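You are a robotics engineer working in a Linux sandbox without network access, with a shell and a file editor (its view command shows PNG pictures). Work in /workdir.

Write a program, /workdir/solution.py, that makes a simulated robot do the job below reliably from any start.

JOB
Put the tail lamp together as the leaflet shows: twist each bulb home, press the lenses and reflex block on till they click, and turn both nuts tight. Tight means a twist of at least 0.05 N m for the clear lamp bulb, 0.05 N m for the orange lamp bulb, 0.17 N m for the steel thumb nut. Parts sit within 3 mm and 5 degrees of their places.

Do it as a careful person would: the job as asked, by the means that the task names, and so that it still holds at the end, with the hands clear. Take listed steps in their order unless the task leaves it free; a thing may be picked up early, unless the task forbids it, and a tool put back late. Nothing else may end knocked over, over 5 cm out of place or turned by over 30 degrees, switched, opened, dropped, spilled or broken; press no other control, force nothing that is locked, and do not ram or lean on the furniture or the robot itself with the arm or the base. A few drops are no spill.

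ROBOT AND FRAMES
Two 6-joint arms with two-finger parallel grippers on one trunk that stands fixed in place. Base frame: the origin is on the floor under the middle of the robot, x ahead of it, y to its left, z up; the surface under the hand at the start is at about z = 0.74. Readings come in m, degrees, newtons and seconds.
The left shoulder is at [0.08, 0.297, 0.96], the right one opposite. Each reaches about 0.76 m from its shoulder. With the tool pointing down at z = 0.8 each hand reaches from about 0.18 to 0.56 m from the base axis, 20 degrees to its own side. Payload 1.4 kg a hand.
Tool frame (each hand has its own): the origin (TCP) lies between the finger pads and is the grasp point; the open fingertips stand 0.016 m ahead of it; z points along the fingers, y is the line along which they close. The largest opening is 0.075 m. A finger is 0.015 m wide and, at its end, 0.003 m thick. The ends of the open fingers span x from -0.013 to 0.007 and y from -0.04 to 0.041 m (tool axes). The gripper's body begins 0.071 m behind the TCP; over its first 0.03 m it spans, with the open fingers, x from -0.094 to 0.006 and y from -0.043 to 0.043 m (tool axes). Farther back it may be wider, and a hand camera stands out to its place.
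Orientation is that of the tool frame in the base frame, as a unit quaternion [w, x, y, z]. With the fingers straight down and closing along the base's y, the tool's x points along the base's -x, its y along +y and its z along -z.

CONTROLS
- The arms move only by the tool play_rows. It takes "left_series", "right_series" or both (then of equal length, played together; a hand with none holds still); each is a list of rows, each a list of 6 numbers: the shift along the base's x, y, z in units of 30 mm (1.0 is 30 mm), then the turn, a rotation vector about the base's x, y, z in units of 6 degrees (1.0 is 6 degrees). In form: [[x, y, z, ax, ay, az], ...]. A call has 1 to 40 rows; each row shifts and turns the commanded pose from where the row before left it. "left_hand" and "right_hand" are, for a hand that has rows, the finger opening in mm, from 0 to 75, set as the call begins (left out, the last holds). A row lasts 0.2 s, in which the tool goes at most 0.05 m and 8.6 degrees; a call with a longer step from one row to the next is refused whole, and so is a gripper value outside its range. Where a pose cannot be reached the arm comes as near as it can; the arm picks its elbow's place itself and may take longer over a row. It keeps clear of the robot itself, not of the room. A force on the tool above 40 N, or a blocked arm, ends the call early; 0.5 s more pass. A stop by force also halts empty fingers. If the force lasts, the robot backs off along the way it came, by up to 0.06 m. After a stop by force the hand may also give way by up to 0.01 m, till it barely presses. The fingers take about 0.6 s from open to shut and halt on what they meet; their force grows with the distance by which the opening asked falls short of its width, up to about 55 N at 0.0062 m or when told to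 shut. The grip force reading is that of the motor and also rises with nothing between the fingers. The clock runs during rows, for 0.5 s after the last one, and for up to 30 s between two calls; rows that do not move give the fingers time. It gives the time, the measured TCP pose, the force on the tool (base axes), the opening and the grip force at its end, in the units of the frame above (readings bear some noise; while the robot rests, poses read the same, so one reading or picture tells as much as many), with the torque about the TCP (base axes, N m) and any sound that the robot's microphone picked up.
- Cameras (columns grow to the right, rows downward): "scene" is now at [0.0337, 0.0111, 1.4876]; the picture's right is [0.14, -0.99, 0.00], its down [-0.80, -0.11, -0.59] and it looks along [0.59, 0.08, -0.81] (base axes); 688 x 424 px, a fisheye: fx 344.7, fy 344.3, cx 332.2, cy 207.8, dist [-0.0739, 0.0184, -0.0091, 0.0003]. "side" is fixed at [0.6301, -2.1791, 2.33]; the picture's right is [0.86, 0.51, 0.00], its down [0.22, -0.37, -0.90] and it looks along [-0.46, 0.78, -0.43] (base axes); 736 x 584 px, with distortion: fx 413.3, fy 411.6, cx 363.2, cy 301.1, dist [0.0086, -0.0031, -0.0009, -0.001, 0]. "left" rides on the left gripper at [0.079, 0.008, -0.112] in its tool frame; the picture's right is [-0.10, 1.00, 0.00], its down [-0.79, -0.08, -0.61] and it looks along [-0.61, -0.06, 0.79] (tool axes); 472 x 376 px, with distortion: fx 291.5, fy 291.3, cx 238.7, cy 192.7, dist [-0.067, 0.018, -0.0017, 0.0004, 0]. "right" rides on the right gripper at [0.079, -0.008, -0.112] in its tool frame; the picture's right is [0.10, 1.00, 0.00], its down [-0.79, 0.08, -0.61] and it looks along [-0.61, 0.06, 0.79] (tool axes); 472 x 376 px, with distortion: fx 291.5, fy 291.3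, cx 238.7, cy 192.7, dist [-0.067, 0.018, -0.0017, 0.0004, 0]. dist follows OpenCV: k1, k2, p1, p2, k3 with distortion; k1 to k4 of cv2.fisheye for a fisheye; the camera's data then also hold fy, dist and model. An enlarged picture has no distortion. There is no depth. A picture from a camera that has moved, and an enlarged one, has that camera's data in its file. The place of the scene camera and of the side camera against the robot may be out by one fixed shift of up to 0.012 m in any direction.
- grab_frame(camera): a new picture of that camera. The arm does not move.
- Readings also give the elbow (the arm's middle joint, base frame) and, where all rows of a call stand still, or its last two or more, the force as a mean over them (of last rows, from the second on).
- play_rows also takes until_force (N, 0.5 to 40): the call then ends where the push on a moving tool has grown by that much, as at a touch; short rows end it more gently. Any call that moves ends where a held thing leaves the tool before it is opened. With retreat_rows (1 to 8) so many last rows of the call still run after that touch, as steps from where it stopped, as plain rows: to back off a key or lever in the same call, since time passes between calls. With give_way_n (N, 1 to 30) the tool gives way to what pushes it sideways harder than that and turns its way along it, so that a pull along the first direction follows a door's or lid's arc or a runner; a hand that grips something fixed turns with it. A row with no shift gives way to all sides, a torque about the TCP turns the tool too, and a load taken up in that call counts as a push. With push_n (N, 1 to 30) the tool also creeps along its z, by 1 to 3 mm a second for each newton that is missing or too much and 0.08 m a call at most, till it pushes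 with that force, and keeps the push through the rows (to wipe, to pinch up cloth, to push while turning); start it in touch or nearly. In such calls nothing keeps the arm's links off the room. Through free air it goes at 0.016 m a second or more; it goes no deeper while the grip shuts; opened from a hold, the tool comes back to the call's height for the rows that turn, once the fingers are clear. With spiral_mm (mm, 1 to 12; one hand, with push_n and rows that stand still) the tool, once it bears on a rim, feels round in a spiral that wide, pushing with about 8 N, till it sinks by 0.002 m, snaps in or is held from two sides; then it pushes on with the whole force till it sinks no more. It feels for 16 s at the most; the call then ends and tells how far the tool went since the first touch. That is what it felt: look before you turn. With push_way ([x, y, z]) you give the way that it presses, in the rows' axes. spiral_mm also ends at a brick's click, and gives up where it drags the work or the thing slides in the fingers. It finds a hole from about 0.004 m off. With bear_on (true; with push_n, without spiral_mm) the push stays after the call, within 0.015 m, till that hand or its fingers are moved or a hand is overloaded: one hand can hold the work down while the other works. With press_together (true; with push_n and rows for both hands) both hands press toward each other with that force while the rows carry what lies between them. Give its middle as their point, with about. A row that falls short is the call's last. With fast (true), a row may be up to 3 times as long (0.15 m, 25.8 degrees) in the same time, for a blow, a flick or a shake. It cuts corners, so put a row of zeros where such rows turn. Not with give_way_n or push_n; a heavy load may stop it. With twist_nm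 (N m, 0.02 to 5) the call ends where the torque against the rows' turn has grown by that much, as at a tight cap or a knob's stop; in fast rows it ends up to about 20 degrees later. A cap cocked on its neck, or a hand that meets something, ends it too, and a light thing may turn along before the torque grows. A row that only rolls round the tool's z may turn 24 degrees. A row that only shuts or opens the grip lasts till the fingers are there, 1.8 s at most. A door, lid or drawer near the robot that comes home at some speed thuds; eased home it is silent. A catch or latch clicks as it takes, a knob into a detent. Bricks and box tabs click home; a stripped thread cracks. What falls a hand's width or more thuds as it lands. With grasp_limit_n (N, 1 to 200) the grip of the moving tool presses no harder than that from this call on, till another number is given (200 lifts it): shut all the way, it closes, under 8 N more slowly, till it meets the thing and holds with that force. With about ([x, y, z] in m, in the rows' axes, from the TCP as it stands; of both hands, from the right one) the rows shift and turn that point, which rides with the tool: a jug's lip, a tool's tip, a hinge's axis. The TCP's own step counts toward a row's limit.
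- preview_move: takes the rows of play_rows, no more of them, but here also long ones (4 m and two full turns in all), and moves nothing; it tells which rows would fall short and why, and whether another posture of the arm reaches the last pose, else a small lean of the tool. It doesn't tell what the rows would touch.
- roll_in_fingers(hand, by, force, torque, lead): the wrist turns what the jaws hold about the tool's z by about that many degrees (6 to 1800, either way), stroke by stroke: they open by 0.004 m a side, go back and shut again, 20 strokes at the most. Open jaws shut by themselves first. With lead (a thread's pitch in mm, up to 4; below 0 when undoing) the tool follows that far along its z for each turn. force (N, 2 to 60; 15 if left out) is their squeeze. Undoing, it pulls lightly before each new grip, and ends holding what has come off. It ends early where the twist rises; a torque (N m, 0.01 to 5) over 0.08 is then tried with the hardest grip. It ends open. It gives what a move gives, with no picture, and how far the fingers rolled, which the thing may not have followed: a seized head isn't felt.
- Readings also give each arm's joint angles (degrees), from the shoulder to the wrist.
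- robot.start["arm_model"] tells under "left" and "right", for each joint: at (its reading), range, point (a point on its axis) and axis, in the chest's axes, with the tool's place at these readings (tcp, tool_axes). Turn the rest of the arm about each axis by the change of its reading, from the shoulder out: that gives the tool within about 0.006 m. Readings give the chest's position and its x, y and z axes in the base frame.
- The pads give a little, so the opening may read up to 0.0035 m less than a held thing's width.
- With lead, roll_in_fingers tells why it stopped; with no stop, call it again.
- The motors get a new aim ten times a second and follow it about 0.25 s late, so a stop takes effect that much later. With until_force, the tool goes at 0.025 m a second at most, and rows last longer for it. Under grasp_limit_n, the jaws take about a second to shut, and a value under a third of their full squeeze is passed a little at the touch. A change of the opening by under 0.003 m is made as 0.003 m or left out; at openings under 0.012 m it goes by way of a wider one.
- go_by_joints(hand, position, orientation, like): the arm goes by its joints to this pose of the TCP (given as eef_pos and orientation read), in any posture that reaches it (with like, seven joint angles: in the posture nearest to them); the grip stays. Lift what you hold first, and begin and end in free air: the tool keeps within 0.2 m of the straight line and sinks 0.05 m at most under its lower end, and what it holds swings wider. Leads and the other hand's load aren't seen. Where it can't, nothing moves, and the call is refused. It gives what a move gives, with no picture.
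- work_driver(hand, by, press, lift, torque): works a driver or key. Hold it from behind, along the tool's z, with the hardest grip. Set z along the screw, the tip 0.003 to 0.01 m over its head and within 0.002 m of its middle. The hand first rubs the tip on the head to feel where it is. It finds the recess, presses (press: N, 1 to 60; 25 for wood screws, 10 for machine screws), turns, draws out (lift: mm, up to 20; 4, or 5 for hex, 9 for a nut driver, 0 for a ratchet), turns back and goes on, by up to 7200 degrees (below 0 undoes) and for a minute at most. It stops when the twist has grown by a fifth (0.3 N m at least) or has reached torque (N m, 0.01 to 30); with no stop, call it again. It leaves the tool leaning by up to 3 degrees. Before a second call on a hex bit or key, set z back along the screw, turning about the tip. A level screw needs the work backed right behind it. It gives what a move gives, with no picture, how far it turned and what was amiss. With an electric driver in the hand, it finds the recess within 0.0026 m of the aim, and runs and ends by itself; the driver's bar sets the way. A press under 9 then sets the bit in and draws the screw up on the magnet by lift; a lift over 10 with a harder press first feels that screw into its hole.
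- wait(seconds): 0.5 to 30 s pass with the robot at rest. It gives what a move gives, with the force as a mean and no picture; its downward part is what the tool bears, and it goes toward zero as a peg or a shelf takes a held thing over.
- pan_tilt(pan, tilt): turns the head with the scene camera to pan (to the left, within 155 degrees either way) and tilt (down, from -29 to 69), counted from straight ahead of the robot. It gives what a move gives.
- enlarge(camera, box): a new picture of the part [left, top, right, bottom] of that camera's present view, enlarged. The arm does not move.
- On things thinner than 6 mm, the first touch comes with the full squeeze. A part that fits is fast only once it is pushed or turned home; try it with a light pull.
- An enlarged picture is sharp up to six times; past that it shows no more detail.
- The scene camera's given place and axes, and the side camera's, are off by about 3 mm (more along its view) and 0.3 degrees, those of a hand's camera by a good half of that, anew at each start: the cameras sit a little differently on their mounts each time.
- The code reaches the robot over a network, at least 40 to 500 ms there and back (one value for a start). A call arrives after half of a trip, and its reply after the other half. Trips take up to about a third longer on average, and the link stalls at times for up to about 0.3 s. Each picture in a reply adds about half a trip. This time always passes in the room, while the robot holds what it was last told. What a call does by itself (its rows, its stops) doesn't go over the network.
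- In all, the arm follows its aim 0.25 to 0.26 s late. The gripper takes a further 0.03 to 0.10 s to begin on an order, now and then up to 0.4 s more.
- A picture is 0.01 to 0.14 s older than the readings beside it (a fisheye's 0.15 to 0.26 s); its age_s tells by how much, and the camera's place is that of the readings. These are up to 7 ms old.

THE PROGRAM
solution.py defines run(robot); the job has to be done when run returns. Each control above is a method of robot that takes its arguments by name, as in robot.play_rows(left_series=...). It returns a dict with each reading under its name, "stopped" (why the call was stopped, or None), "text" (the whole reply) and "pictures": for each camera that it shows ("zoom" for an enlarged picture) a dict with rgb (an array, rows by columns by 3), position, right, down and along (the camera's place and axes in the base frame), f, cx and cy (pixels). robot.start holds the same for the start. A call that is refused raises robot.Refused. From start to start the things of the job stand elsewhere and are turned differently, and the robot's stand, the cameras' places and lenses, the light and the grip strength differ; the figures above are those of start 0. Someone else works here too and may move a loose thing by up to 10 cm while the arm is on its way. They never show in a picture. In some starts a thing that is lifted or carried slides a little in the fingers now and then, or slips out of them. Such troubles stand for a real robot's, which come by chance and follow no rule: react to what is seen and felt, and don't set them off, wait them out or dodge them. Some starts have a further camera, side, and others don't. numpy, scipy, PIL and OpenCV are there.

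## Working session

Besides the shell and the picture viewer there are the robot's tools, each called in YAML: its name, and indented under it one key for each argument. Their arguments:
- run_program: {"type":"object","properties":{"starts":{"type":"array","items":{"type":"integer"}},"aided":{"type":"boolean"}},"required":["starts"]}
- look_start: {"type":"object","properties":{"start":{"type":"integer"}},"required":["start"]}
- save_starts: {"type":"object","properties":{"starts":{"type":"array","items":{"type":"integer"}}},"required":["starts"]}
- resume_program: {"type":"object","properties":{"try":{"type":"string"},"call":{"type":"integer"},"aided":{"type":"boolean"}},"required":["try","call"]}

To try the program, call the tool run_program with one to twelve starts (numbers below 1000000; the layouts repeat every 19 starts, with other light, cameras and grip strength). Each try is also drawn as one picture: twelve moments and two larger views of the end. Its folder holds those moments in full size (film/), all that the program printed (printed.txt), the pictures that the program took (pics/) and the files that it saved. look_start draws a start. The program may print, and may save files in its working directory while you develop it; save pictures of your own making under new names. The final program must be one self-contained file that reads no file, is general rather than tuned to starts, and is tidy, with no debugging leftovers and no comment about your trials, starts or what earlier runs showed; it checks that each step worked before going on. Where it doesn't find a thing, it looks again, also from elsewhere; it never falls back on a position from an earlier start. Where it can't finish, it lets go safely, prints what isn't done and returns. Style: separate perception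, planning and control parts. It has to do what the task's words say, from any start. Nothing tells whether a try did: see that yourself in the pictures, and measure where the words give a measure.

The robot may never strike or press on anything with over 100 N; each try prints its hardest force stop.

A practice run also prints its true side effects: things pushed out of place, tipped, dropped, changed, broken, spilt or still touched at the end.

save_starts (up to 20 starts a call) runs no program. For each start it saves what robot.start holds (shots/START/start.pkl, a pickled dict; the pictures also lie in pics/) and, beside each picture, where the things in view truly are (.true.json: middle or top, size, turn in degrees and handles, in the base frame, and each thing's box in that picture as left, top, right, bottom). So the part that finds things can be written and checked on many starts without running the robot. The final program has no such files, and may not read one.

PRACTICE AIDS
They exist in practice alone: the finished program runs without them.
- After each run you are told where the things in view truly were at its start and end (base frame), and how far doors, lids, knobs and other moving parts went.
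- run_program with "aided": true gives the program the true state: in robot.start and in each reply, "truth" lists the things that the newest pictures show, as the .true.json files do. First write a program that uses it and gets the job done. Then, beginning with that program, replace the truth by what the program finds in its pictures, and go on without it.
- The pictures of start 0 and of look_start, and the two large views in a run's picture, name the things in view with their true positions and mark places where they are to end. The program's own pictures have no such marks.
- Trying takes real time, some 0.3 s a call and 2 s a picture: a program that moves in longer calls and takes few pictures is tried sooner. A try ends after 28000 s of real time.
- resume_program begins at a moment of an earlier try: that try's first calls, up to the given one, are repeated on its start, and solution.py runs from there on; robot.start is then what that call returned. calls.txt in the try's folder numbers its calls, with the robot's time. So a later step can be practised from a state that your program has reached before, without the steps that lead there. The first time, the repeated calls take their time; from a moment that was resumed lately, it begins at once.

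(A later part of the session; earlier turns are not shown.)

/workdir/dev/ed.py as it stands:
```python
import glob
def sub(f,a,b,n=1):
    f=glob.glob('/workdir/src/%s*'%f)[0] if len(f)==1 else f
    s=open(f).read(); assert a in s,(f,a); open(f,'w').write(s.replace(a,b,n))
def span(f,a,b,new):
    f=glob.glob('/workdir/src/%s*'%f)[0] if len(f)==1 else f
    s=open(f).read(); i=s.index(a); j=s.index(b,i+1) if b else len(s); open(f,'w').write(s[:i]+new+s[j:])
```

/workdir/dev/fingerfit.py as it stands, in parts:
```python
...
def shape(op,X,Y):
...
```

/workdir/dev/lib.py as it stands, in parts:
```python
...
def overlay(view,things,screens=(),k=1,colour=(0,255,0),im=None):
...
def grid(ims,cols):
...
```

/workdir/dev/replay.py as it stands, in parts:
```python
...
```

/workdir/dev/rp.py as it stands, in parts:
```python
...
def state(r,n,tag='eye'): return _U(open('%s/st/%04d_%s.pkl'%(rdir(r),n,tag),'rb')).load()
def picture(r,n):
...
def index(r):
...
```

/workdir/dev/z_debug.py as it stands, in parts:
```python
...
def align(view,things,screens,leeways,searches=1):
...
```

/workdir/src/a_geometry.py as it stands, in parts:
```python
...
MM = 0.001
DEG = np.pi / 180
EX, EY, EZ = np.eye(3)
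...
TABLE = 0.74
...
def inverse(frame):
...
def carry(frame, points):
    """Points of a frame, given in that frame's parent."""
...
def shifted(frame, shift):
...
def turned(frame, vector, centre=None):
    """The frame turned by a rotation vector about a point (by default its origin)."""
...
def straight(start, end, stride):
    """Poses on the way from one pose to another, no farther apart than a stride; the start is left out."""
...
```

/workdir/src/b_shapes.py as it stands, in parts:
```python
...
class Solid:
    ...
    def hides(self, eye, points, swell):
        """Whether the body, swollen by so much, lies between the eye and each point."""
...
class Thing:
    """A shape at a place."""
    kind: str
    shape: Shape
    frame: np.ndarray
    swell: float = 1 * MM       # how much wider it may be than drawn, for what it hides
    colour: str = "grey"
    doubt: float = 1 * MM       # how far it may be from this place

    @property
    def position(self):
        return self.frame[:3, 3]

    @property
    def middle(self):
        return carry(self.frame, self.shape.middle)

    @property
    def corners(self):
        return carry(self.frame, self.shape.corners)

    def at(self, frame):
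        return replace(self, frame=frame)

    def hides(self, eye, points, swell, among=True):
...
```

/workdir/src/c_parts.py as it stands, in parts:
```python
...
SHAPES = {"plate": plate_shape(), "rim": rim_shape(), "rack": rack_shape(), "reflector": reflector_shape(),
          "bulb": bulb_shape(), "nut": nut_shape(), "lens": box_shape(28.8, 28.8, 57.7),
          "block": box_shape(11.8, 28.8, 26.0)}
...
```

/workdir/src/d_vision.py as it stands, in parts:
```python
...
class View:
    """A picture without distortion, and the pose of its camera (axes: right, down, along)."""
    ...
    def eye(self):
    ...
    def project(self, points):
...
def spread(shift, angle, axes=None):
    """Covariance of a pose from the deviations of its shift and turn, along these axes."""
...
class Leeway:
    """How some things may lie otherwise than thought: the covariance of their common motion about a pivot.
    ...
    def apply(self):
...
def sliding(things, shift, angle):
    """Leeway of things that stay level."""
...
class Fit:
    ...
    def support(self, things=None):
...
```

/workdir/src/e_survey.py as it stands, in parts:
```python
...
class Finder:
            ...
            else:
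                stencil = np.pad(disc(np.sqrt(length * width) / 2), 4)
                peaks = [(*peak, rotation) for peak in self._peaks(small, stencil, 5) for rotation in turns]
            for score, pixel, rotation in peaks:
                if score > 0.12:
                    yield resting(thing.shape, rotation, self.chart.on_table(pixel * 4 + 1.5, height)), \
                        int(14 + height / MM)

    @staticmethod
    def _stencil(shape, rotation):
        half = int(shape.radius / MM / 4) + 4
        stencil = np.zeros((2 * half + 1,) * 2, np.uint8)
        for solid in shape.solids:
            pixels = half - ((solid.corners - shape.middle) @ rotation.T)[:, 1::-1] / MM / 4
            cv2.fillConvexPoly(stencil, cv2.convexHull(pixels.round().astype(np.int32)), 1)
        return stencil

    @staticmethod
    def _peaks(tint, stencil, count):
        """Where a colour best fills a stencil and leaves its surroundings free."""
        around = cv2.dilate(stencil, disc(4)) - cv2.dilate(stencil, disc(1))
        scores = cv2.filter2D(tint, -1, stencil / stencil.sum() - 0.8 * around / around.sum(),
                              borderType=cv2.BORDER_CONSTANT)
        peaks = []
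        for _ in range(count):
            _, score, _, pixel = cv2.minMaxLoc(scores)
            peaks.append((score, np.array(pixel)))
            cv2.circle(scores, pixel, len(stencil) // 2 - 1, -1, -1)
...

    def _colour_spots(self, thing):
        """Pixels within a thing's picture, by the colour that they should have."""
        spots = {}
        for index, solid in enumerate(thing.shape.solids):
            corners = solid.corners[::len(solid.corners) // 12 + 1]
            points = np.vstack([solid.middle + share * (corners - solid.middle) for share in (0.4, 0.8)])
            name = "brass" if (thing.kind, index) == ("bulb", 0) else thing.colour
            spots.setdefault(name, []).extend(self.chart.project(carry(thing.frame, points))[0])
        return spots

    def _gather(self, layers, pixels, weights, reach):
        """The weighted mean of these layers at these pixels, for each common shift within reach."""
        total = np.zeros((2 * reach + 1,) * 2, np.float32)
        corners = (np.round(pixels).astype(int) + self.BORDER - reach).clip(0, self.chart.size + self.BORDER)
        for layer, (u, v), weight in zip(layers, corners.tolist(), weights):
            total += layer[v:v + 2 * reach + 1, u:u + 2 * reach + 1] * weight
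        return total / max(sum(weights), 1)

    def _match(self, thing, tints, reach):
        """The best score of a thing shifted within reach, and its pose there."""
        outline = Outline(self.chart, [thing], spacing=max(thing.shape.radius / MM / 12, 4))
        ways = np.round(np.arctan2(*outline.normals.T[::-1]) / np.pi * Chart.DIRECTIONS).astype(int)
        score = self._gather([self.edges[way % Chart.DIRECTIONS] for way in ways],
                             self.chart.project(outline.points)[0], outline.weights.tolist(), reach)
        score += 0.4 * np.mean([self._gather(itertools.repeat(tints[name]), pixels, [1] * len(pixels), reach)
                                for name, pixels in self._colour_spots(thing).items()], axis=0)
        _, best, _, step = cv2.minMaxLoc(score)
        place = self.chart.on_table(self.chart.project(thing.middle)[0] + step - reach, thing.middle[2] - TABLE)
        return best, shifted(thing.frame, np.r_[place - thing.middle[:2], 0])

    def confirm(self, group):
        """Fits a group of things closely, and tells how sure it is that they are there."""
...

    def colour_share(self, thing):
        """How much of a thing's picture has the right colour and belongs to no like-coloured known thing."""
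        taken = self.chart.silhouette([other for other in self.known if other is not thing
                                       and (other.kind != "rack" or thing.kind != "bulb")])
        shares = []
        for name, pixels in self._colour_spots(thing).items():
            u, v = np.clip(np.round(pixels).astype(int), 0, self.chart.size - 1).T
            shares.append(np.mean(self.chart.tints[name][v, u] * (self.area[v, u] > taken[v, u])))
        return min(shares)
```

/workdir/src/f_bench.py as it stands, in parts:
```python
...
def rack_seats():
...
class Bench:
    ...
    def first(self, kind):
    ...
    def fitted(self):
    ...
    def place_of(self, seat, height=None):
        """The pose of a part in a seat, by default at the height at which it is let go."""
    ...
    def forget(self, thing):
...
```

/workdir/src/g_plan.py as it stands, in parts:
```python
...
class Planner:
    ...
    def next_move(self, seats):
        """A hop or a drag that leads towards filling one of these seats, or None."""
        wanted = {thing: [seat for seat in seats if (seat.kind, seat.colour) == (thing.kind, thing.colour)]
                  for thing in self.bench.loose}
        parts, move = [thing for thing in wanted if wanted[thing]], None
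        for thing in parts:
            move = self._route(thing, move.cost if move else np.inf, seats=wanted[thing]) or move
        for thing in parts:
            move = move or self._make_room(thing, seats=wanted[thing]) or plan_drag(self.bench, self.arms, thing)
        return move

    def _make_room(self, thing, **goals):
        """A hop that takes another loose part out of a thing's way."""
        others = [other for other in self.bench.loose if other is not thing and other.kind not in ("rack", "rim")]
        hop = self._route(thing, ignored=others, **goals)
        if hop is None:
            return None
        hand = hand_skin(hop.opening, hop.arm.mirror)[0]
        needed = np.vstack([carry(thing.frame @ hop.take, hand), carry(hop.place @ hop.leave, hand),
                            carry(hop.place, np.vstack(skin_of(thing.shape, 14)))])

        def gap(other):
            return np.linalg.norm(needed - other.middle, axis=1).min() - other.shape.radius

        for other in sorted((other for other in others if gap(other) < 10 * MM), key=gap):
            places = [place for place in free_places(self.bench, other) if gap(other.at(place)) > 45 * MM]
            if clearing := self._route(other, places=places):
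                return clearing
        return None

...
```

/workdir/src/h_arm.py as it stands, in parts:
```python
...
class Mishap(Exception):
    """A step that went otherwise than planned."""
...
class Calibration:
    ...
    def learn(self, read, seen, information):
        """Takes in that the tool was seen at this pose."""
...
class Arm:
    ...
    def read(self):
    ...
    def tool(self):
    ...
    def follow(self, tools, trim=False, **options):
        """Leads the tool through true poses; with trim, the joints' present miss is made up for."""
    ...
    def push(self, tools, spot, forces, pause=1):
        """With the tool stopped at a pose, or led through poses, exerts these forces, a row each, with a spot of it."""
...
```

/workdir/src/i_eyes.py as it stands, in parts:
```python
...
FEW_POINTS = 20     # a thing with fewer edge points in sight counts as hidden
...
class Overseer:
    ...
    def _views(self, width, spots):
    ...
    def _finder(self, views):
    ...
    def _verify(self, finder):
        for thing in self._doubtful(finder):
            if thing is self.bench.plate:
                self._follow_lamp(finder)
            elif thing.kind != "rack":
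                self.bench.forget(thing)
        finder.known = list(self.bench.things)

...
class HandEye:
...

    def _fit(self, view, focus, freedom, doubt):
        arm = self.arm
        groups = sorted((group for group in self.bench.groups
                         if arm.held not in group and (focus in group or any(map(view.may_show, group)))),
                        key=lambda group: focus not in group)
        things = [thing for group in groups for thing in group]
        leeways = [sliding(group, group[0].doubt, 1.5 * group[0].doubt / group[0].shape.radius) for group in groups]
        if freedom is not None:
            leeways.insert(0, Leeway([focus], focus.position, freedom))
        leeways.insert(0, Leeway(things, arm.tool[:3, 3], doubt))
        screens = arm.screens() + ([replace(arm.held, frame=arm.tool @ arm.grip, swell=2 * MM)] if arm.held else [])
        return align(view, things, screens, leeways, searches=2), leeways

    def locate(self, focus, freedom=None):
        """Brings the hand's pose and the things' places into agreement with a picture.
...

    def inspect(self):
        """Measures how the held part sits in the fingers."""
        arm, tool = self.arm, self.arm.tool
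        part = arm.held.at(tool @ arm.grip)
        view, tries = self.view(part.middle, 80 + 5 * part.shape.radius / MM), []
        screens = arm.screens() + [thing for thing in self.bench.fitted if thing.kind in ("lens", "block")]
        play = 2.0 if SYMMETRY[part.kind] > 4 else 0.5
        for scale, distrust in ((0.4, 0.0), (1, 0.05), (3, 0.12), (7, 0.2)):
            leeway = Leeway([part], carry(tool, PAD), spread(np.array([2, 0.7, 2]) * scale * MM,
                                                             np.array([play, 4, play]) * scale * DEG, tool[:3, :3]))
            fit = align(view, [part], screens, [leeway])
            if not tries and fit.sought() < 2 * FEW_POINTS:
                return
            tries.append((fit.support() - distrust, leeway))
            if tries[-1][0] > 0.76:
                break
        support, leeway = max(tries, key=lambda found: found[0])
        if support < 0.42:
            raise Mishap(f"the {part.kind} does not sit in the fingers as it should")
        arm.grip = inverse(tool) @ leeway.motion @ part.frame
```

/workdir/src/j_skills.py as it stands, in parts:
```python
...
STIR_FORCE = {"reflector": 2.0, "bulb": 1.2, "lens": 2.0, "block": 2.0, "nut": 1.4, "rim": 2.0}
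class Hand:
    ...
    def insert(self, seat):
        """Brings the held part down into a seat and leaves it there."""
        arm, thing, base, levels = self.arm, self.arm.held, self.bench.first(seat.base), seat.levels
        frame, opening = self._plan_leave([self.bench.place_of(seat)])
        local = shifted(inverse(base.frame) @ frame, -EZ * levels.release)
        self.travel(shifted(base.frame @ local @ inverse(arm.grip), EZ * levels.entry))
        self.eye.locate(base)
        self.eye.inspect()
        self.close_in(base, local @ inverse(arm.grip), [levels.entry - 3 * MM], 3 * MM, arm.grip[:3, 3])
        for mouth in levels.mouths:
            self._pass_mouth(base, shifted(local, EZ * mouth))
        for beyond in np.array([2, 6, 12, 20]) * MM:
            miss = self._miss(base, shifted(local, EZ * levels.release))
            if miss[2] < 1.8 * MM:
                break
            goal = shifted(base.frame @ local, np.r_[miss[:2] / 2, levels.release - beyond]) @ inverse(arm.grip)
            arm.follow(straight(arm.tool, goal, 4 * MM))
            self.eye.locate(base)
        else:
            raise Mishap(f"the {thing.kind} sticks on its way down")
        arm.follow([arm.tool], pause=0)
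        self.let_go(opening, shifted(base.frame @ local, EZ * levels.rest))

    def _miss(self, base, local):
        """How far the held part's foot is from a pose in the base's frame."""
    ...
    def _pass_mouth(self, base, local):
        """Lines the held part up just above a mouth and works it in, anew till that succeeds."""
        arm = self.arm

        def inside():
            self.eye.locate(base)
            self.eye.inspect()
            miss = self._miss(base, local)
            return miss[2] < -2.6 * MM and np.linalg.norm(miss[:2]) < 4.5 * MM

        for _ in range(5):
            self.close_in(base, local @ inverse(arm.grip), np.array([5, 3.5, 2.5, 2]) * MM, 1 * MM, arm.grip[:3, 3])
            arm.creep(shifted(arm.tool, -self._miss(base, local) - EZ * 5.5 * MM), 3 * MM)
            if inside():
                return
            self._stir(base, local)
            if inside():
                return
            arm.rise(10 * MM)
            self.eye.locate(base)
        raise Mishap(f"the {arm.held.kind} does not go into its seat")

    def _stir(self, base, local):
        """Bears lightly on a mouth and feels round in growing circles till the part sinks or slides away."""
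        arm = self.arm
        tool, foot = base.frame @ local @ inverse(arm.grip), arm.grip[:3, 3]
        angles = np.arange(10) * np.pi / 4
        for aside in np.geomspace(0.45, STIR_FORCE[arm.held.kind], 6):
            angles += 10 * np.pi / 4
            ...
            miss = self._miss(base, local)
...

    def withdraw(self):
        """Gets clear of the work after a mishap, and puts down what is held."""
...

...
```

```bash
cd /workdir && dev/lg 031:52 285 320; python dev/replay.py 031:52 307 319
```

```text
285 take_stock calls 2 missing [] head [33.5 -2.4 1479.4] real 394 cpu 40
285 PICK right clear bulb [406. -185.2 751.4] lean 0 > 0 [393.9 -282.8] cost 9.5 q [17.5 46.2 92.3 41.9 0. 6.]
287 locate r bulb x1 sup 0.93/0.79 n76 [0.5 -1. 1.4] [0. -0. -0.2] slide [0.4 -1.2 0. -6.2] 
289 locate r bulb x1 sup 0.96/0.90 n84 [0.3 -0.7 0.3] [-0.1 0.1 -0.2] slide [0.2 0.1 0. -0.6] 
289 close_in -> [0.1 -0.9 28.1] [-0.3 0.2 0.5]
291 locate r bulb x1 sup 0.95/0.92 n98 [-0.1 0.5 -0.4] [-0. -0. 0.1] slide [-0.2 -0.1 0. -0.1] 
293 locate r bulb x1 sup 0.95/0.94 n99 [0.1 0.5 -0.1] [-0. -0.1 0.1] slide [-0. -0. 0. 0.1] 
295 locate r bulb x1 sup 0.95/0.93 n99 [0. -0.3 -0.8] [0.1 -0.1 0.1] slide [-0. -0. 0. -0.] 
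295 close_in -> [-0.6 -0.7 -1.3] [0.1 0.1 -0.]
298 inspect bulb x1 sup 0.84 [-0.3 0.2 0.2] [0.1 -0.2 -0.1] op 23.7 T[90.2 -123.4 33.] tilt 80 est[91.2 -123.1 33.1] 
298 PUT_DOWN right
305 take_stock calls 2 missing [] head [33.5 -2.4 1479.4] real 431 cpu 49
305 PICK right clear bulb [395.3 -258.8 751.4] lean -30 > 50 BACK bulb cost 6.4 q [25.2 55.1 88.6 56.6 -22.9 -47.3]
307 locate r bulb x4 sup 0.83/0.41 n75 [0. 0. 0.] [0. 0. 0.] slide [1. -0.8 0. 2.] FAIL
307 MISHAP the bulb does not show where it should be
311 take_stock calls 2 missing [] head [33.5 -2.4 1479.4] real 450 cpu 56
311 PICK right clear bulb [395.2 -259.8 751.4] lean -30 > 50 BACK bulb cost 8.4 q [24.8 55.4 88.1 57.1 -22.7 -46.7]
313 locate r bulb x4 sup 0.81/0.34 n74 [0. 0. 0.] [0. 0. 0.] slide [0.3 0.5 0. -2.] FAIL
313 MISHAP the bulb does not show where it should be
317 take_stock calls 2 missing [] head [33.5 -2.4 1479.4] real 469 cpu 63
317 PICK right clear bulb [395.3 -260.3 751.4] lean 0 > 0 [411.8 -479.6] cost 9.8 q [14.7 36.8 110.3 33.5 0. -59.9]
319 locate r bulb x4 sup 0.86/0.41 n75 [0. 0. 0.] [0. 0. 0.] slide [-0.1 0.3 0. -0.2] FAIL
319 MISHAP the bulb does not show where it should be
307 the bulb does not show where it should be
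319 the bulb does not show where it should be
```

View /workdir/view/a.png

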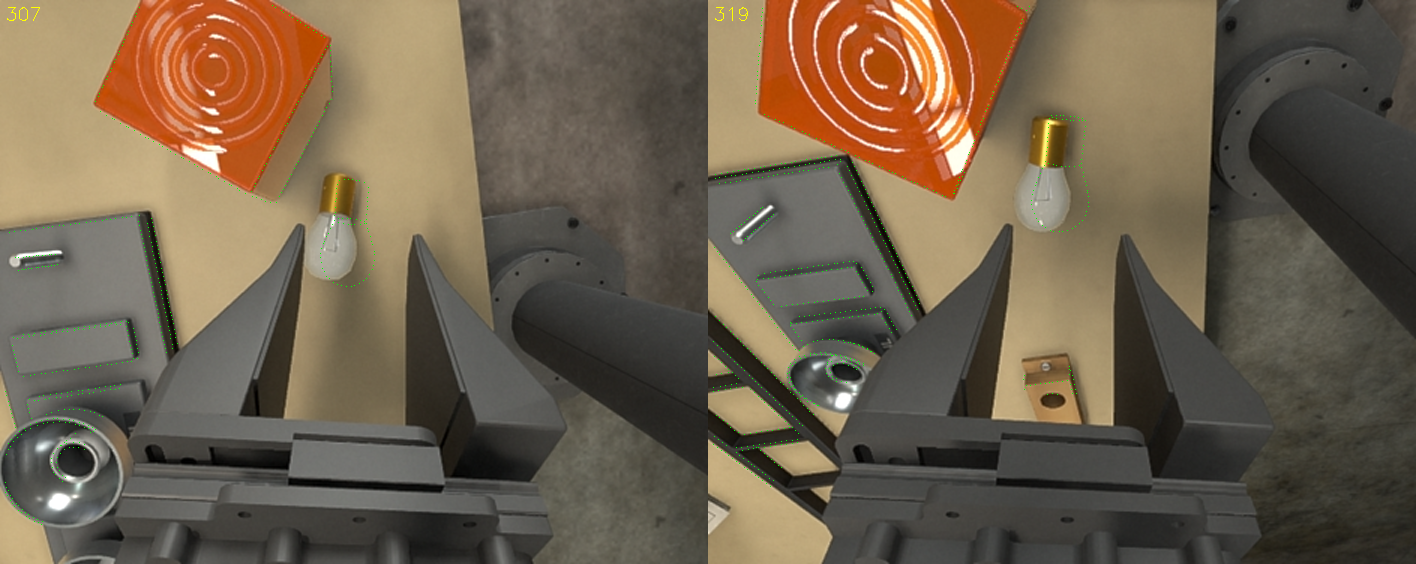

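```bash
cd /workdir && dev/lg 031:46 618 672 'PICK|inspect|MOUTH|STIR|push|close_in'; echo; dev/lg 031:46 825 842;  echo; dev/lg 031:47 540 563 'PICK|inspect|MOUTH|STIR|push|close_in|MISH'; python dev/replay.py 031:46 650 842 031:47 563 031:70 69
```

```text
618 PICK left red lens [481.1 178.9 768.9] lean 50 > 50 STOP lens cost 8.0 q [-10.1 29.3 132. -24.7 -26.6 23.9]
622 close_in -> [-1.2 -0.7 26.8] [-0.4 -0.2 -0.6]
628 close_in -> [0.8 -0.5 0.1] [-0. -0.2 -0.7]
631 inspect lens x1 sup 0.90 [0.4 1. -0.4] [0.1 -1.5 0.3] op 57.7 T[-226.5 -93.2 50.] tilt 1 est[-228.8 -92. 50.7] 
634 inspect lens x1 sup 0.84 [-0.3 0. -0.8] [0.1 1.5 -0.1] op 57.7 T[-117.5 -1.3 103.] tilt 2 est[-117.5 -0.6 103.6] 
636 close_in -> [-0.1 0.9 80.] [-0.2 -0.2 -0.1]
636 _PASS_MOUTH left
642 close_in -> [0.2 0.4 2.8] [-0.3 -0.2 -0.4]
645 inspect lens x1 sup 0.84 [0.1 -0. 0.1] [0. 0.3 -0.1] op 57.7 T[-112.5 -0.8 64.] tilt 0 est[-113.8 -0.1 64.1] 
645 _PASS_MOUTH left
651 close_in -> [0.6 -0.7 2.4] [-0.1 -0.5 -0.5]
654 inspect lens x1 sup 0.86 [-0.2 -0. -0.1] [-0. -0.3 -0.] op 57.7 T[-109.6 -0.5 47.] tilt 1 est[-109.1 0. 47.3] 
654 _STIR left
655 push [-0.3 0.3 -2.1] [-0.3 -1.2 -1.2] [9.5, -1.3, 2.0]
656 push [-0.4 -0.4 -2.3] [-0.5 -1.7 -1.1] [-9.5, 0.9, 1.8]
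657 push [0.6 -0.6 -2.5] [0.4 0.1 -0.4] [10.3, -1.7, 0.8]
658 push [0.8 0.8 -2.8] [-0.1 1.7 -2.] [4.0, -1.8, 2.4]
659 push [-1. 1. -3.2] [-2. -0.6 -2.3] [3.8, -0.4, 4.0]
660 push [-1.4 -1.4 -3.7] [-2.6 -4. -1.7] [-8.3, -0.1, 1.8]
661 push [-0. -0. -2.] [0.1 0.7 -1.] [-2.9, -1.8, -0.3]
663 inspect lens x1 sup 0.89 [-0.1 -0. -0.] [-0. -0.2 0.] op 57.4 T[-112.5 -0.8 45.] tilt 1 est[-116.3 0.1 45.8] 
671 close_in -> [-0.8 -0.3 1.9] [0.2 0.5 0.1]

825 locate l plate x1 sup 0.94/0.87 n114 [-0.7 -1.8 -0.2] [-0.1 0.1 -0.2] slide [-0. -0.4 0. 0.1] 
827 locate l plate x1 sup 0.94/0.82 n99 [0.2 2.5 -0.] [0. 0. 0.2] slide [-0.1 -0.3 0. -0.1] 
829 locate l plate x1 sup 0.94/0.83 n115 [0.3 -0.2 0.8] [-0.1 0. -0.] slide [-0.1 0.2 0. -0.] 
831 locate l plate x1 sup 0.94/0.83 n102 [-1.4 -2.3 -1.5] [-0. 0.1 -0.2] slide [0.2 0.1 0. 0.1] 
831 close_in -> [0.7 -0.6 2.1] [-0.1 -0.1 0.2]
833 locate l plate x1 sup 0.94/0.86 n75 [1. 0.2 1.6] [0. -0.1 0.] slide [-0. 0.5 0. -0.] 
834 inspect lens x1 sup 0.88 [-0. -0. 0.] [0.1 -0.1 0.] op 57.4 T[-110.7 0.4 45.] tilt 1 est[-111.4 0.7 44.1] 
836 locate l plate x1 sup 0.95/0.90 n76 [0.2 0.7 -0.4] [0.1 0.1 0.2] slide [0.1 0.5 0. -0.1] 
838 locate l plate x1 sup 0.96/0.94 n79 [0.2 0.5 0.7] [-0.1 -0.1 0.] slide [-0. -0. 0. -0.] 
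840 locate l plate x1 sup 0.91/0.77 n111 [-0.2 1.8 0.4] [-0.1 -0.1 0.1] slide [-1. -2.1 0. -0.4] 
842 locate l plate x1 sup 0.91/0.72 n74 [-0.3 0.3 0.6] [0. -0. 0.] slide [-0.2 -0.1 0. -0.1] 
842 MISHAP the lens sticks on its way down

541 close_in -> [-0.3 -0.8 0.8] [-0.2 -0.6 -0.1]
544 inspect lens x1 sup 0.84 [-0. -0. -0.] [0.1 -0.1 0.] op 57.4 T[-48.1 0.5 66.] tilt 1 est[-48. 0.4 65.4] 
544 _PASS_MOUTH left
548 close_in -> [0.9 -0.3 3.2] [-0.1 0.3 0.4]
551 inspect lens x1 sup 0.78 [0.1 -0. 0.1] [0. 0.2 -0.] op 57.4 T[-49.1 1.4 46.] tilt 0 est[-47.5 1.7 44.8] 
551 _STIR left
552 push [-0.3 0.3 -2.1] [-0.6 -2.1 -3.7] [-9.7, 1.0, 1.7]
553 push [-0. -0. -2.] [-0.2 -2.6 -3.] [-5.3, 0.3, -0.5]
555 inspect lens x4 sup 0.73 [0. -0. -0.1] [0. -0.1 -0.] op 57.4 T[-49. -0.6 45.] tilt 1 est[-46.9 0. 44.1] 
563 MISHAP the lens sticks on its way downTraceback (most recent call last):
  File "/workdir/dev/replay.py", line 6, in <module>
    n=int(n); f,e,a,k=eye_at(r,n)
                      ~~~~~~^^^^^
  File "<string>", line 17, in eye_at
  File "<string>", line 8, in state
FileNotFoundError: [Errno 2] No such file or directory: '/workdir/runs/031_start46/st/0649_eye.pkl'
```

```bash
cd /workdir && ls runs/031_start46/pics | head -5; python dev/replay.py 031:46 663 842 031:47 555 563 031:70 69; dev/lg 031:70 44 69 'inspect|MOUTH|push|close'
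```

```text
000_left.json
000_left.png
000_right.json
000_right.png
000_scene.json
45 inspect reflector x1 sup 0.97 [0.2 0.2 -0.5] [0. -0.2 -0.] op 48.7 T[-149. -155.6 36.] tilt 0 est[-147.9 -157.7 37.5] 
48 inspect reflector x1 sup 0.95 [0.1 -0. 0.] [0.1 0.1 0.] op 48.7 T[78.3 -0.2 67.] tilt 0 est[78.7 -0.8 67.7] 
50 close_in -> [-1.5 -0.2 53.4] [0.1 0.1 -0.1]
50 _PASS_MOUTH right
54 close_in -> [1. -0.1 1.8] [0.1 0.5 -0.1]
57 inspect reflector x1 sup 0.95 [-0.1 0. 0.1] [-0. -0. -0.] op 48.7 T[80.2 1. 43.] tilt 1 est[80. -0.1 43.6] 
58 push [-0.3 0.3 -2.1] [-1.8 0.9 -6.2] [5.2, -0.3, -0.1]
59 push [-0. -0. -2.] [-1.5 -0.1 -4.] [-7.9, 2.1, -0.2]
61 inspect reflector x1 sup 0.92 [0. -0. -0.1] [0. -0.4 0.] op 48.7 T[80.2 1. 40.] tilt 0 est[80. -0.2 40.7] 
```

View /workdir/view/a.png

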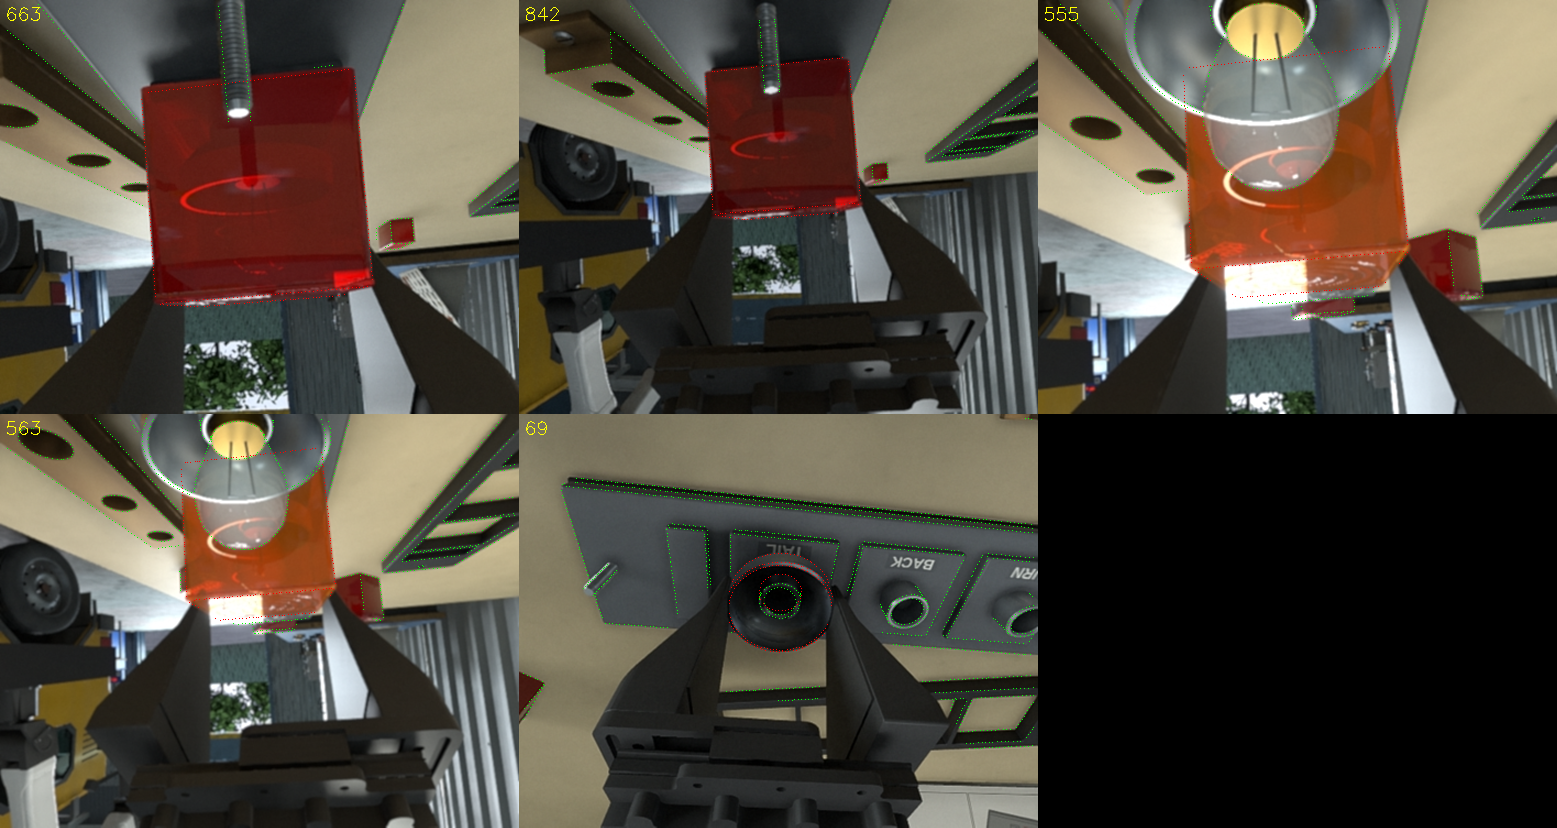

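```bash
cd /workdir && python - <<'E'
exec(open('dev/ed.py').read())
span('j','''        for beyond in np.array([2, 6, 12, 20]) * MM:''','''        arm.follow([arm.tool], pause=0)''','''        self._lower(base, shifted(local, EZ * levels.release))
''')
span('j','    def _stir(self','    def withdraw','''    def _lower(self, base, local):
        """Takes the held part on down to a pose in the base's frame, and works it loose where it sticks."""
        arm, pushes = self.arm, [2 * MM, 6 * MM, 7 * MM, 12 * MM, 20 * MM]
        while (height := self._miss(base, local)[2]) > 1.8 * MM:
            if not pushes:
                raise Mishap(f"the {arm.held.kind} sticks on its way down")
            if pushes[0] > 6 * MM:
                self._stir(base, shifted(local, EZ * height), min(height - 1 * MM, 3.5 * MM))
            goal = shifted(base.frame @ local, np.r_[self._miss(base, local)[:2] / 2, -pushes.pop(0)])
            arm.follow(straight(arm.tool, goal @ inverse(arm.grip), 4 * MM))
            self.eye.locate(base)

    def _stir(self, base, local, depth):
        """Bears lightly on a mouth, twisting and feeling round in growing circles, till the part sinks or slides."""
        arm, foot = self.arm, base.frame @ local
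        angles, twist = np.arange(10) * np.pi / 4, min(2 * MM / arm.held.shape.radius, 2.5 * DEG)
        for aside in np.geomspace(0.45, STIR_FORCE[arm.held.kind], 6):
            tools = np.array([turned(foot, EZ * twist * np.sin(0.55 * angle)) for angle in angles]) @ inverse(arm.grip)
            forces = aside * np.column_stack([np.cos(angles), np.sin(angles), 0 * angles]) - (1.7 + aside) * EZ
            arm.push(tools, arm.grip[:3, 3], forces, pause=0)
            miss = self._miss(base, local)
            if miss[2] < -depth or np.linalg.norm(miss[:2]) > 4 * MM:
                break
            angles += 10 * np.pi / 4
        else:
            arm.push(foot @ inverse(arm.grip), arm.grip[:3, 3], np.outer([3.5, 4.5, 5], -EZ))
        arm.push(foot @ inverse(arm.grip), arm.grip[:3, 3], np.outer([2], -EZ), pause=0)

''')
sub('j','            self._stir(base, local)\n','            self._stir(base, local, 3.5 * MM)\n')
E
cat >> dev/rp.py <<'E'
def scene_at(r,n):
    """fitter whose overseer replays the pictures after call n"""
    f=state(r,n,'scene'); ks=iter(sorted(k for k in index(r) if k>n)); f.overseer.camera.view=lambda frame,*a,**k: View(picture(r,next(ks)),frame); return f
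E
ls runs/031_start54/st | grep scene | paste -sd' '; cat > /tmp/r.py <<'E'
exec(open('/workdir/dev/rp.py').read())
ims=[]
for n in (300,429):
    f=scene_at('031:54',n); o=f.overseer; b=f.bench; F=o._finder(o._views(*o.FINE))
    for seat in rack_seats():
        t=Thing('bulb',SHAPES['bulb'],b.place_of(seat),colour='clear'); print(n,t.middle*1e3,'%.2f %.2f'%(F.confirm([t]),F.colour_share(t)),{k:np.mean(F.chart.tints[k][tuple(np.round(v).astype(int).T[::-1])]).round(2) for k,v in F._colour_spots(t).items()})
    t=Thing('bulb',SHAPES['bulb'],b.place_of(rack_seats()[0]))
    im=overlay(F.chart,b.things+[t.at(b.place_of(s)) for s in rack_seats()],k=4); u,v=(F.chart.project(b.first('rack').middle)[0]*4).astype(int); ims.append(im[v-200:v+150,u-450:u+450])
cv2.imwrite('/workdir/view/a.png',grid(ims,1))
E
python /tmp/r.py
```

```text
0002_scene.pkl 0029_scene.pkl 0055_scene.pkl 0081_scene.pkl 0111_scene.pkl 0139_scene.pkl 0171_scene.pkl 0212_scene.pkl 0228_scene.pkl 0272_scene.pkl 0300_scene.pkl 0350_scene.pkl 0376_scene.pkl 0437_scene.pkl 0445_scene.pkl 0456_scene.pkl 0464_scene.pkl 0475_scene.pkl 0483_scene.pkl 0494_scene.pkl 0502_scene.pkl 0513_scene.pkl 0521_scene.pkl
300 [483.5 -54.3 767.9] 0.42 0.20 {'brass': np.float32(0.58), 'clear': np.float32(0.74)}
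300 [483.6 -10.3 767.9] 0.00 0.00 {'brass': np.float32(0.0), 'clear': np.float32(0.0)}
300 [483.7  33.7 767.9] 0.00 0.00 {'brass': np.float32(0.0), 'clear': np.float32(0.0)}
300 [483.8  77.7 767.9] 0.00 0.00 {'brass': np.float32(0.0), 'clear': np.float32(0.0)}Traceback (most recent call last):
  File "/tmp/r.py", line 4, in <module>
    f=scene_at('031:54',n); o=f.overseer; b=f.bench; F=o._finder(o._views(*o.FINE))
  File "<string>", line 26, in scene_at
  File "<string>", line 8, in state
FileNotFoundError: [Errno 2] No such file or directory: '/workdir/runs/031_start54/st/0429_scene.pkl'
```

```bash
cd /workdir && cat dev/survey_test.py | head -40; python - <<'E'
exec(open('dev/ed.py').read())
span('e','    def _colour_spots','    def _gather','''    @staticmethod
    def _colour_spots(thing):
        """Points within a thing, by the colour that they should have."""
        spots = {}
        for index, solid in enumerate(thing.shape.solids):
            corners = solid.corners[::len(solid.corners) // 12 + 1]
            points = np.vstack([solid.middle + share * (corners - solid.middle) for share in (0.4, 0.8)])
            name = "brass" if (thing.kind, index) == ("bulb", 0) else thing.colour
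            spots[name] = np.vstack([*spots.get(name, []), carry(thing.frame, points)])
        return spots

''')
sub('e','''        score += 0.4 * np.mean([self._gather(itertools.repeat(tints[name]), pixels, [1] * len(pixels), reach)
                                for name, pixels in self._colour_spots(thing).items()], axis=0)
''','''        spots = self._colour_spots(thing)
        for name, points in spots.items():
            score += 0.4 / len(spots) * self._gather(itertools.repeat(tints[name]), self.chart.project(points)[0],
                                                     [1] * len(points), reach)
''')
span('e','    def colour_share',None,'''    def colour_share(self, thing):
        """How much of a thing has the right colour and is neither behind nor over another known thing."""
        others = [other for other in self.known if other is not thing and (other.kind, thing.kind) != ("rack", "bulb")]
        shares = []
        for name, points in self._colour_spots(thing).items():
            u, v = np.clip(np.round(self.chart.project(points)[0]).astype(int), 0, self.chart.size - 1).T
            free, below = self.area[v, u], points * [1, 1, 0] + EZ * (TABLE + 2 * MM)
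            for other in others:
                free &= ~(other.hides(self.chart.eye, points, 0) | other.hides(thing.middle + EZ, below, 0))
            shares.append(np.mean(self.chart.tints[name][v, u] * free))
        return min(shares)
''')
E
```

```text
exec(open('/workdir/dev/lib.py').read())
ims=[]
for s in [int(a) for a in sys.argv[1:]] or SETS:
    D=load(s); T=[r for r in D['R'] if r['tag']=='tile']; F=cam_frame(D['R'][0]['pic']); tr=pickle.load(open(f'data/t{s}.pkl','rb')); t0=time.time()
    c=Chart([View(r['pic'],F) for r in T],(.12,-.85),(1.0,.7)); table=c.table_outline(); leaf=c.leaflet_outline(table); f=Finder(c,table,leaf,[]); out=[]; E=[]
    for k,col in INVENTORY:
        r=f.find(k,col)
        if r[1]<.5: out.append('MISS-%s(%.2f)'%(k,r[1] if r else 0)); continue
        t,sc=r; f.known.append(t)
        cand=[x for x in tr if x['name'].endswith(k) and (k not in('lens','bulb') or x['name'].startswith(col))]
        e=min((t.middle[:2]-x['centre'][:2] for x in cand),key=np.linalg.norm) if cand else np.zeros(2)
        out.append('%s%d%s'%(k[:2],sc*100,'?' if np.linalg.norm(e)>.03 else ''))
        if cand and np.linalg.norm(e)<.03: E.append(e)
    dt=time.time()-t0
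    extra=[(k,f.find(k,col)) for k,col in sorted(set(INVENTORY)) if k not in('plate','rim','rack')]
    print(s,'%.1fs'%dt,*out,np.mean(E,0)*1e3,np.std(E,0)*1e3,'false',[(k,round(float(r[1]),2),(r[0].middle[:2]*1e3).round().tolist()) for k,r in extra if r and r[1]>.4])
    pickle.dump(dict(things=[(t.kind,t.colour,shifted(t.frame,np.r_[-np.mean(E,0),0])) for t in f.known],table=table-np.mean(E,0),leaflet=leaf-np.mean(E,0)),open(f'data/w{s%19}.pkl','wb'))
    im=overlay(c,f.known); cv2.polylines(im,[c.project(np.c_[o,np.full(len(o),.74)])[0].astype(np.int32) for o in (table,leaf)],True,(255,0,0),2); ims.append(im)
cv2.imwrite('view/a.png',ims[-1] if len(ims)<4 else grid([cv2.resize(i[:780],None,fx=.3,fy=.3,interpolation=cv2.INTER_AREA) for i in ims],4))
```

```bash
cd /workdir && python - <<'E'
exec(open('dev/ed.py').read())
span('i','    def _fit(self','    def inspect','''    def _fit(self, view, focus, freedom, doubt, stray):
        """Fits all that may show, with the hand's pose in some doubt and the focus astray by about so much."""
        arm = self.arm
        groups = sorted((group for group in self.bench.groups
                         if arm.held not in group and (focus in group or any(map(view.may_show, group)))),
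                        key=lambda group: focus not in group)
        things = [thing for group in groups for thing in group]
        doubts = [max(group[0].doubt, stray * (focus in group)) for group in groups]
        leeways = [sliding(group, shift, 1.5 * shift / group[0].shape.radius) for group, shift in zip(groups, doubts)]
        if freedom is not None:
            leeways.insert(0, Leeway([focus], focus.position, freedom))
        leeways.insert(0, Leeway(things, arm.tool[:3, 3], doubt))
        screens = arm.screens() + ([replace(arm.held, frame=arm.tool @ arm.grip, swell=2 * MM)] if arm.held else [])
        return align(view, things, screens, leeways, searches=2), leeways

    def locate(self, focus, freedom=None):
        """Brings the hand's pose and the things' places into agreement with a picture.

        The focus has to show; freedom is a covariance by which it may lie otherwise than its group."""
        arm, view, tries = self.arm, self.view(), []
        sought = self.bench.lamp if focus is self.bench.plate else [focus]
        doubt = arm.calibration.doubt(arm.read)
        for scale, shift, stray in ((2, 1.2, 0), (6, 3, 0), (1, 0.3, 0), (2, 1.2, 5), (16, 7, 7)):
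            fit, leeways = self._fit(view, focus, freedom, scale * doubt + spread(shift * MM, 0.1 * shift * DEG),
                                     stray * MM)
            shown = fit.support(sought if fit.sought(sought) > FEW_POINTS else None)
            merit = fit.support() + 0.3 * shown - 0.004 * (shift + stray)
            tries.append((merit, min(fit.support(), shown), fit, leeways))
            if min(fit.support(), shown + 0.1) > 0.75:
                break
        _, support, fit, (eye, *leeways) = max(tries, key=lambda found: found[0])
        if support < 0.45:
            if focus in self.bench.parts:
                self.bench.forget(focus)
            raise Mishap(f"the {focus.kind} does not show where it should be")
        information = np.linalg.inv(np.linalg.inv(fit.information / 6 + np.eye(6)) + spread(0.3 * MM, 0.2 * DEG))
        arm.calibration.learn(arm.read, inverse(eye.motion) @ arm.tool, information)
        for leeway in reversed(leeways):
            leeway.apply()

''')
sub('i','''            elif thing.kind != "rack":''','''            elif thing in self.bench.parts:''')
sub('f','''    @property
    def groups(self):''','''    @property
    def parts(self):
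        """The parts that are still to be fitted."""
        return [thing for thing in self.loose if thing.kind != "rack"]

    @property
    def groups(self):''')
sub('g','''[other for other in self.bench.loose if other is not thing and other.kind not in ("rack", "rim")]''','''[other for other in self.bench.parts if other is not thing and other.kind != "rim"]''')
sub('g','for thing in self.bench.loose}','for thing in self.bench.parts}')
E
cp -r data /tmp/data_bak; python dev/survey_test.py 19 20 21 22 23 24 25 26 27 28 > /tmp/s1 2>&1 & python dev/survey_test.py 29 30 31 32 33 34 35 36 56 > /tmp/s2 2>&1; wait; cat /tmp/s1 /tmp/s2 | sed -E 's/\[ *[-0-9. ]+\] \[ *[-0-9. ]+\]//'; sed -i 's/(300,429)/(300,437)/' /tmp/r.py; python /tmp/r.py | cut -c1-40
```

```text
19 3.4s pl96 ri96 le94 le93 le85 bl95 le95 re94 re91 re89 re86 ra96 bu85 bu89 bu93 bu85 nu82? nu70  false []
20 3.5s pl97 ri95 le96 le94 le90 bl95 le94 re94 re93 re76 re71 ra96 bu96 bu81 bu81 bu75 nu89? nu77  false []
21 2.8s pl95 ri96 le94 le86 le94 bl92 le92 re91 re91 re76 re76 ra93 bu90 bu92 bu92 bu89 nu78? nu65  false []
22 2.6s pl94 ri96 le95 le94 le92 bl95 le94 re94 re89 re87 re78 ra96 bu93 bu88 bu87 bu79 nu77 nu70?  false []
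23 2.6s pl96 ri96 le95 le92 le97 bl91 le92 re93 re88 re87 re73 ra94 bu96 bu94 bu89 bu87 nu87 nu86?  false []
24 2.6s pl97 ri97 le97 le92 le93 bl94 le87 re90 re88 re82 re79 ra93 bu96 bu87 bu83 bu80 nu80 nu74  false []
25 2.7s pl96 ri96 le95 le92 le91 bl91 le95 re92 re90 re90 re88 ra97 bu89 bu86 bu83 bu82 nu88 nu77?  false []
26 2.7s pl97 ri96 le96 le95 le94 bl96 le94 re93 re93 re93 re84 ra99 bu96 bu83 bu82 bu78 nu79 nu69?  false []
27 2.7s pl97 ri96 le95 le92 le88 bl89 le92 re91 re90 re86 re85 ra98 bu94 bu93 bu92 bu86 nu88? nu71  false []
28 2.6s pl95 ri96 le95 le94 le96 bl96 le91 re89 re85 re84 re76 ra99 bu87 bu94 bu84 bu67 nu92 nu89?  false []
29 3.4s pl98 ri99 le96 le95 le92 bl88 le85 re92 re91 re83 MISS-reflector(0.48) ra91 bu92 bu88 bu86 bu75 nu91 nu73?  false [('nut', 0.55, [200.0, 165.0]), ('reflector', 0.48, [192.0, 154.0])]
30 3.6s pl97 ri98 le96 le94 le89 bl91 le96 re97 re92 re89 re88 ra93 bu94 bu93 bu88 bu81 nu86? nu84  false []
31 2.7s pl98 ri96 le96 le94 le96 bl90 le94 re89 re88 re84 re80 ra94 bu94 bu91 bu88 bu75 nu91? nu86  false []
32 2.6s pl98 ri98 le95 le94 le95 bl90 le91 re93 re90 re89 re87 ra95 bu96 bu93 bu86 bu80 nu89? nu88  false []
33 2.6s pl96 ri97 le93 le92 le94 bl96 le97 re95 re89 re86 re86 ra93 bu94 bu86 bu84 bu82 nu86 nu83  false []
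34 2.6s pl98 ri98 le95 le93 le94 bl91 le96 re95 re95 re94 re87 ra92 bu96 bu91 bu91 bu90 nu79? nu78  false [('nut', 0.42, [914.0, -655.0])]
35 2.6s pl95 ri96 le96 le94 le95 bl95 le95 re94 re90 re89 re87 ra92 bu93 bu85 bu83 MISS-bulb(0.28) nu76? nu72  false []
36 2.6s pl98 ri97 le96 le95 le96 bl95 le96 re92 re91 re89 re88 ra99 bu93 bu93 bu90 bu86 nu88 nu84?  false []
56 2.7s pl97 ri96 le95 le95 le97 bl96 le93 re93 re91 re89 re88 ra94 bu94 bu83 bu78 bu70 nu77 nu69?  false []Traceback (most recent call last):
  File "/tmp/r.py", line 6, in <module>
    t=Thing('bulb',SHAPES['bulb'],b.place_of(seat),colour='clear'); print(n,t.middle*1e3,'%.2f %.2f'%(F.confirm([t]),F.colour_share(t)),{k:np.mean(F.chart.tints[k][tuple(np.round(v).astype(int).T[::-1])]).round(2) for k,v in F._colour_spots(t).items()})
                                                                                                                                                   ~~~~~~~~~~~~~~~~^^^^^^^^^^^^^^^^^^^^^^^^^^^^^^^^^^^^^^^^
IndexError: too many indices for array: array is 2-dimensional, but 3 were indexed
```

```bash
cd /workdir && sed -i 's/,{k:np.mean.*$/)/' /tmp/r.py; python /tmp/r.py | cut -c1-40 | grep -v '0.00 0.00'; python dev/replay.py 031:52 307 313 319; cat dev/draw.py | head -30; ls runs/022_start29/pics | head -8; python dev/survey_test.py 29 >/dev/null; python -c "
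import cv2; i=cv2.imread('view/a.png'); cv2.imwrite('view/a.png',cv2.resize(i,None,fx=.8,fy=.8,interpolation=cv2.INTER_AREA))"
```

```text
300 [483.5 -54.3 767.9] 0.96 0.58
437 [484.1 -54.1 767.9] 0.96 0.59
exec(open('/workdir/dev/plan_test.py').read().split("if __name__")[0])
COL=dict(grey=(110,110,110),red=(30,30,220),orange=(0,140,255),clear=(255,220,180),wood=(40,90,140))
def draw(b,k=.42,extra=()):
    im=np.full((int(900*k),int(1300*k),3),255,np.uint8)
    P=lambda p:(np.array([.62,.92])-np.asarray(p)[...,1::-1])*1000*k
    cv2.fillPoly(im,[P(b.table).astype(np.int32)],(200,225,235)); cv2.fillPoly(im,[P(b.leaflet).astype(np.int32)],(250,250,250))
    for y in (.3,-.3):
        for r in (.48,.63): cv2.circle(im,P([.06,y]).astype(int).tolist(),int(r*1000*k),(0,180,0),1)
    for t in sorted([*b.things,*extra],key=lambda t:t.corners[:,2].max()):
        for s in t.shape.solids:
            h=cv2.convexHull(P(carry(t.frame,s.corners)).astype(np.int32)); cv2.fillConvexPoly(im,h,COL[t.colour]); cv2.polylines(im,[h],True,(0,0,0),1)
    return im
if __name__=='__main__':
    ims=[]
    for s in [int(a) for a in sys.argv[1:]]:
        im=draw(bench_of(s)); cv2.putText(im,str(s),(5,25),0,.9,(0,0,0),2); ims.append(im)
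    cv2.imwrite('view/a.png',grid(ims,3))
000_left.json
000_left.png
000_right.json
000_right.png
000_scene.json
000_scene.png
006_scene.json
006_scene.png
```

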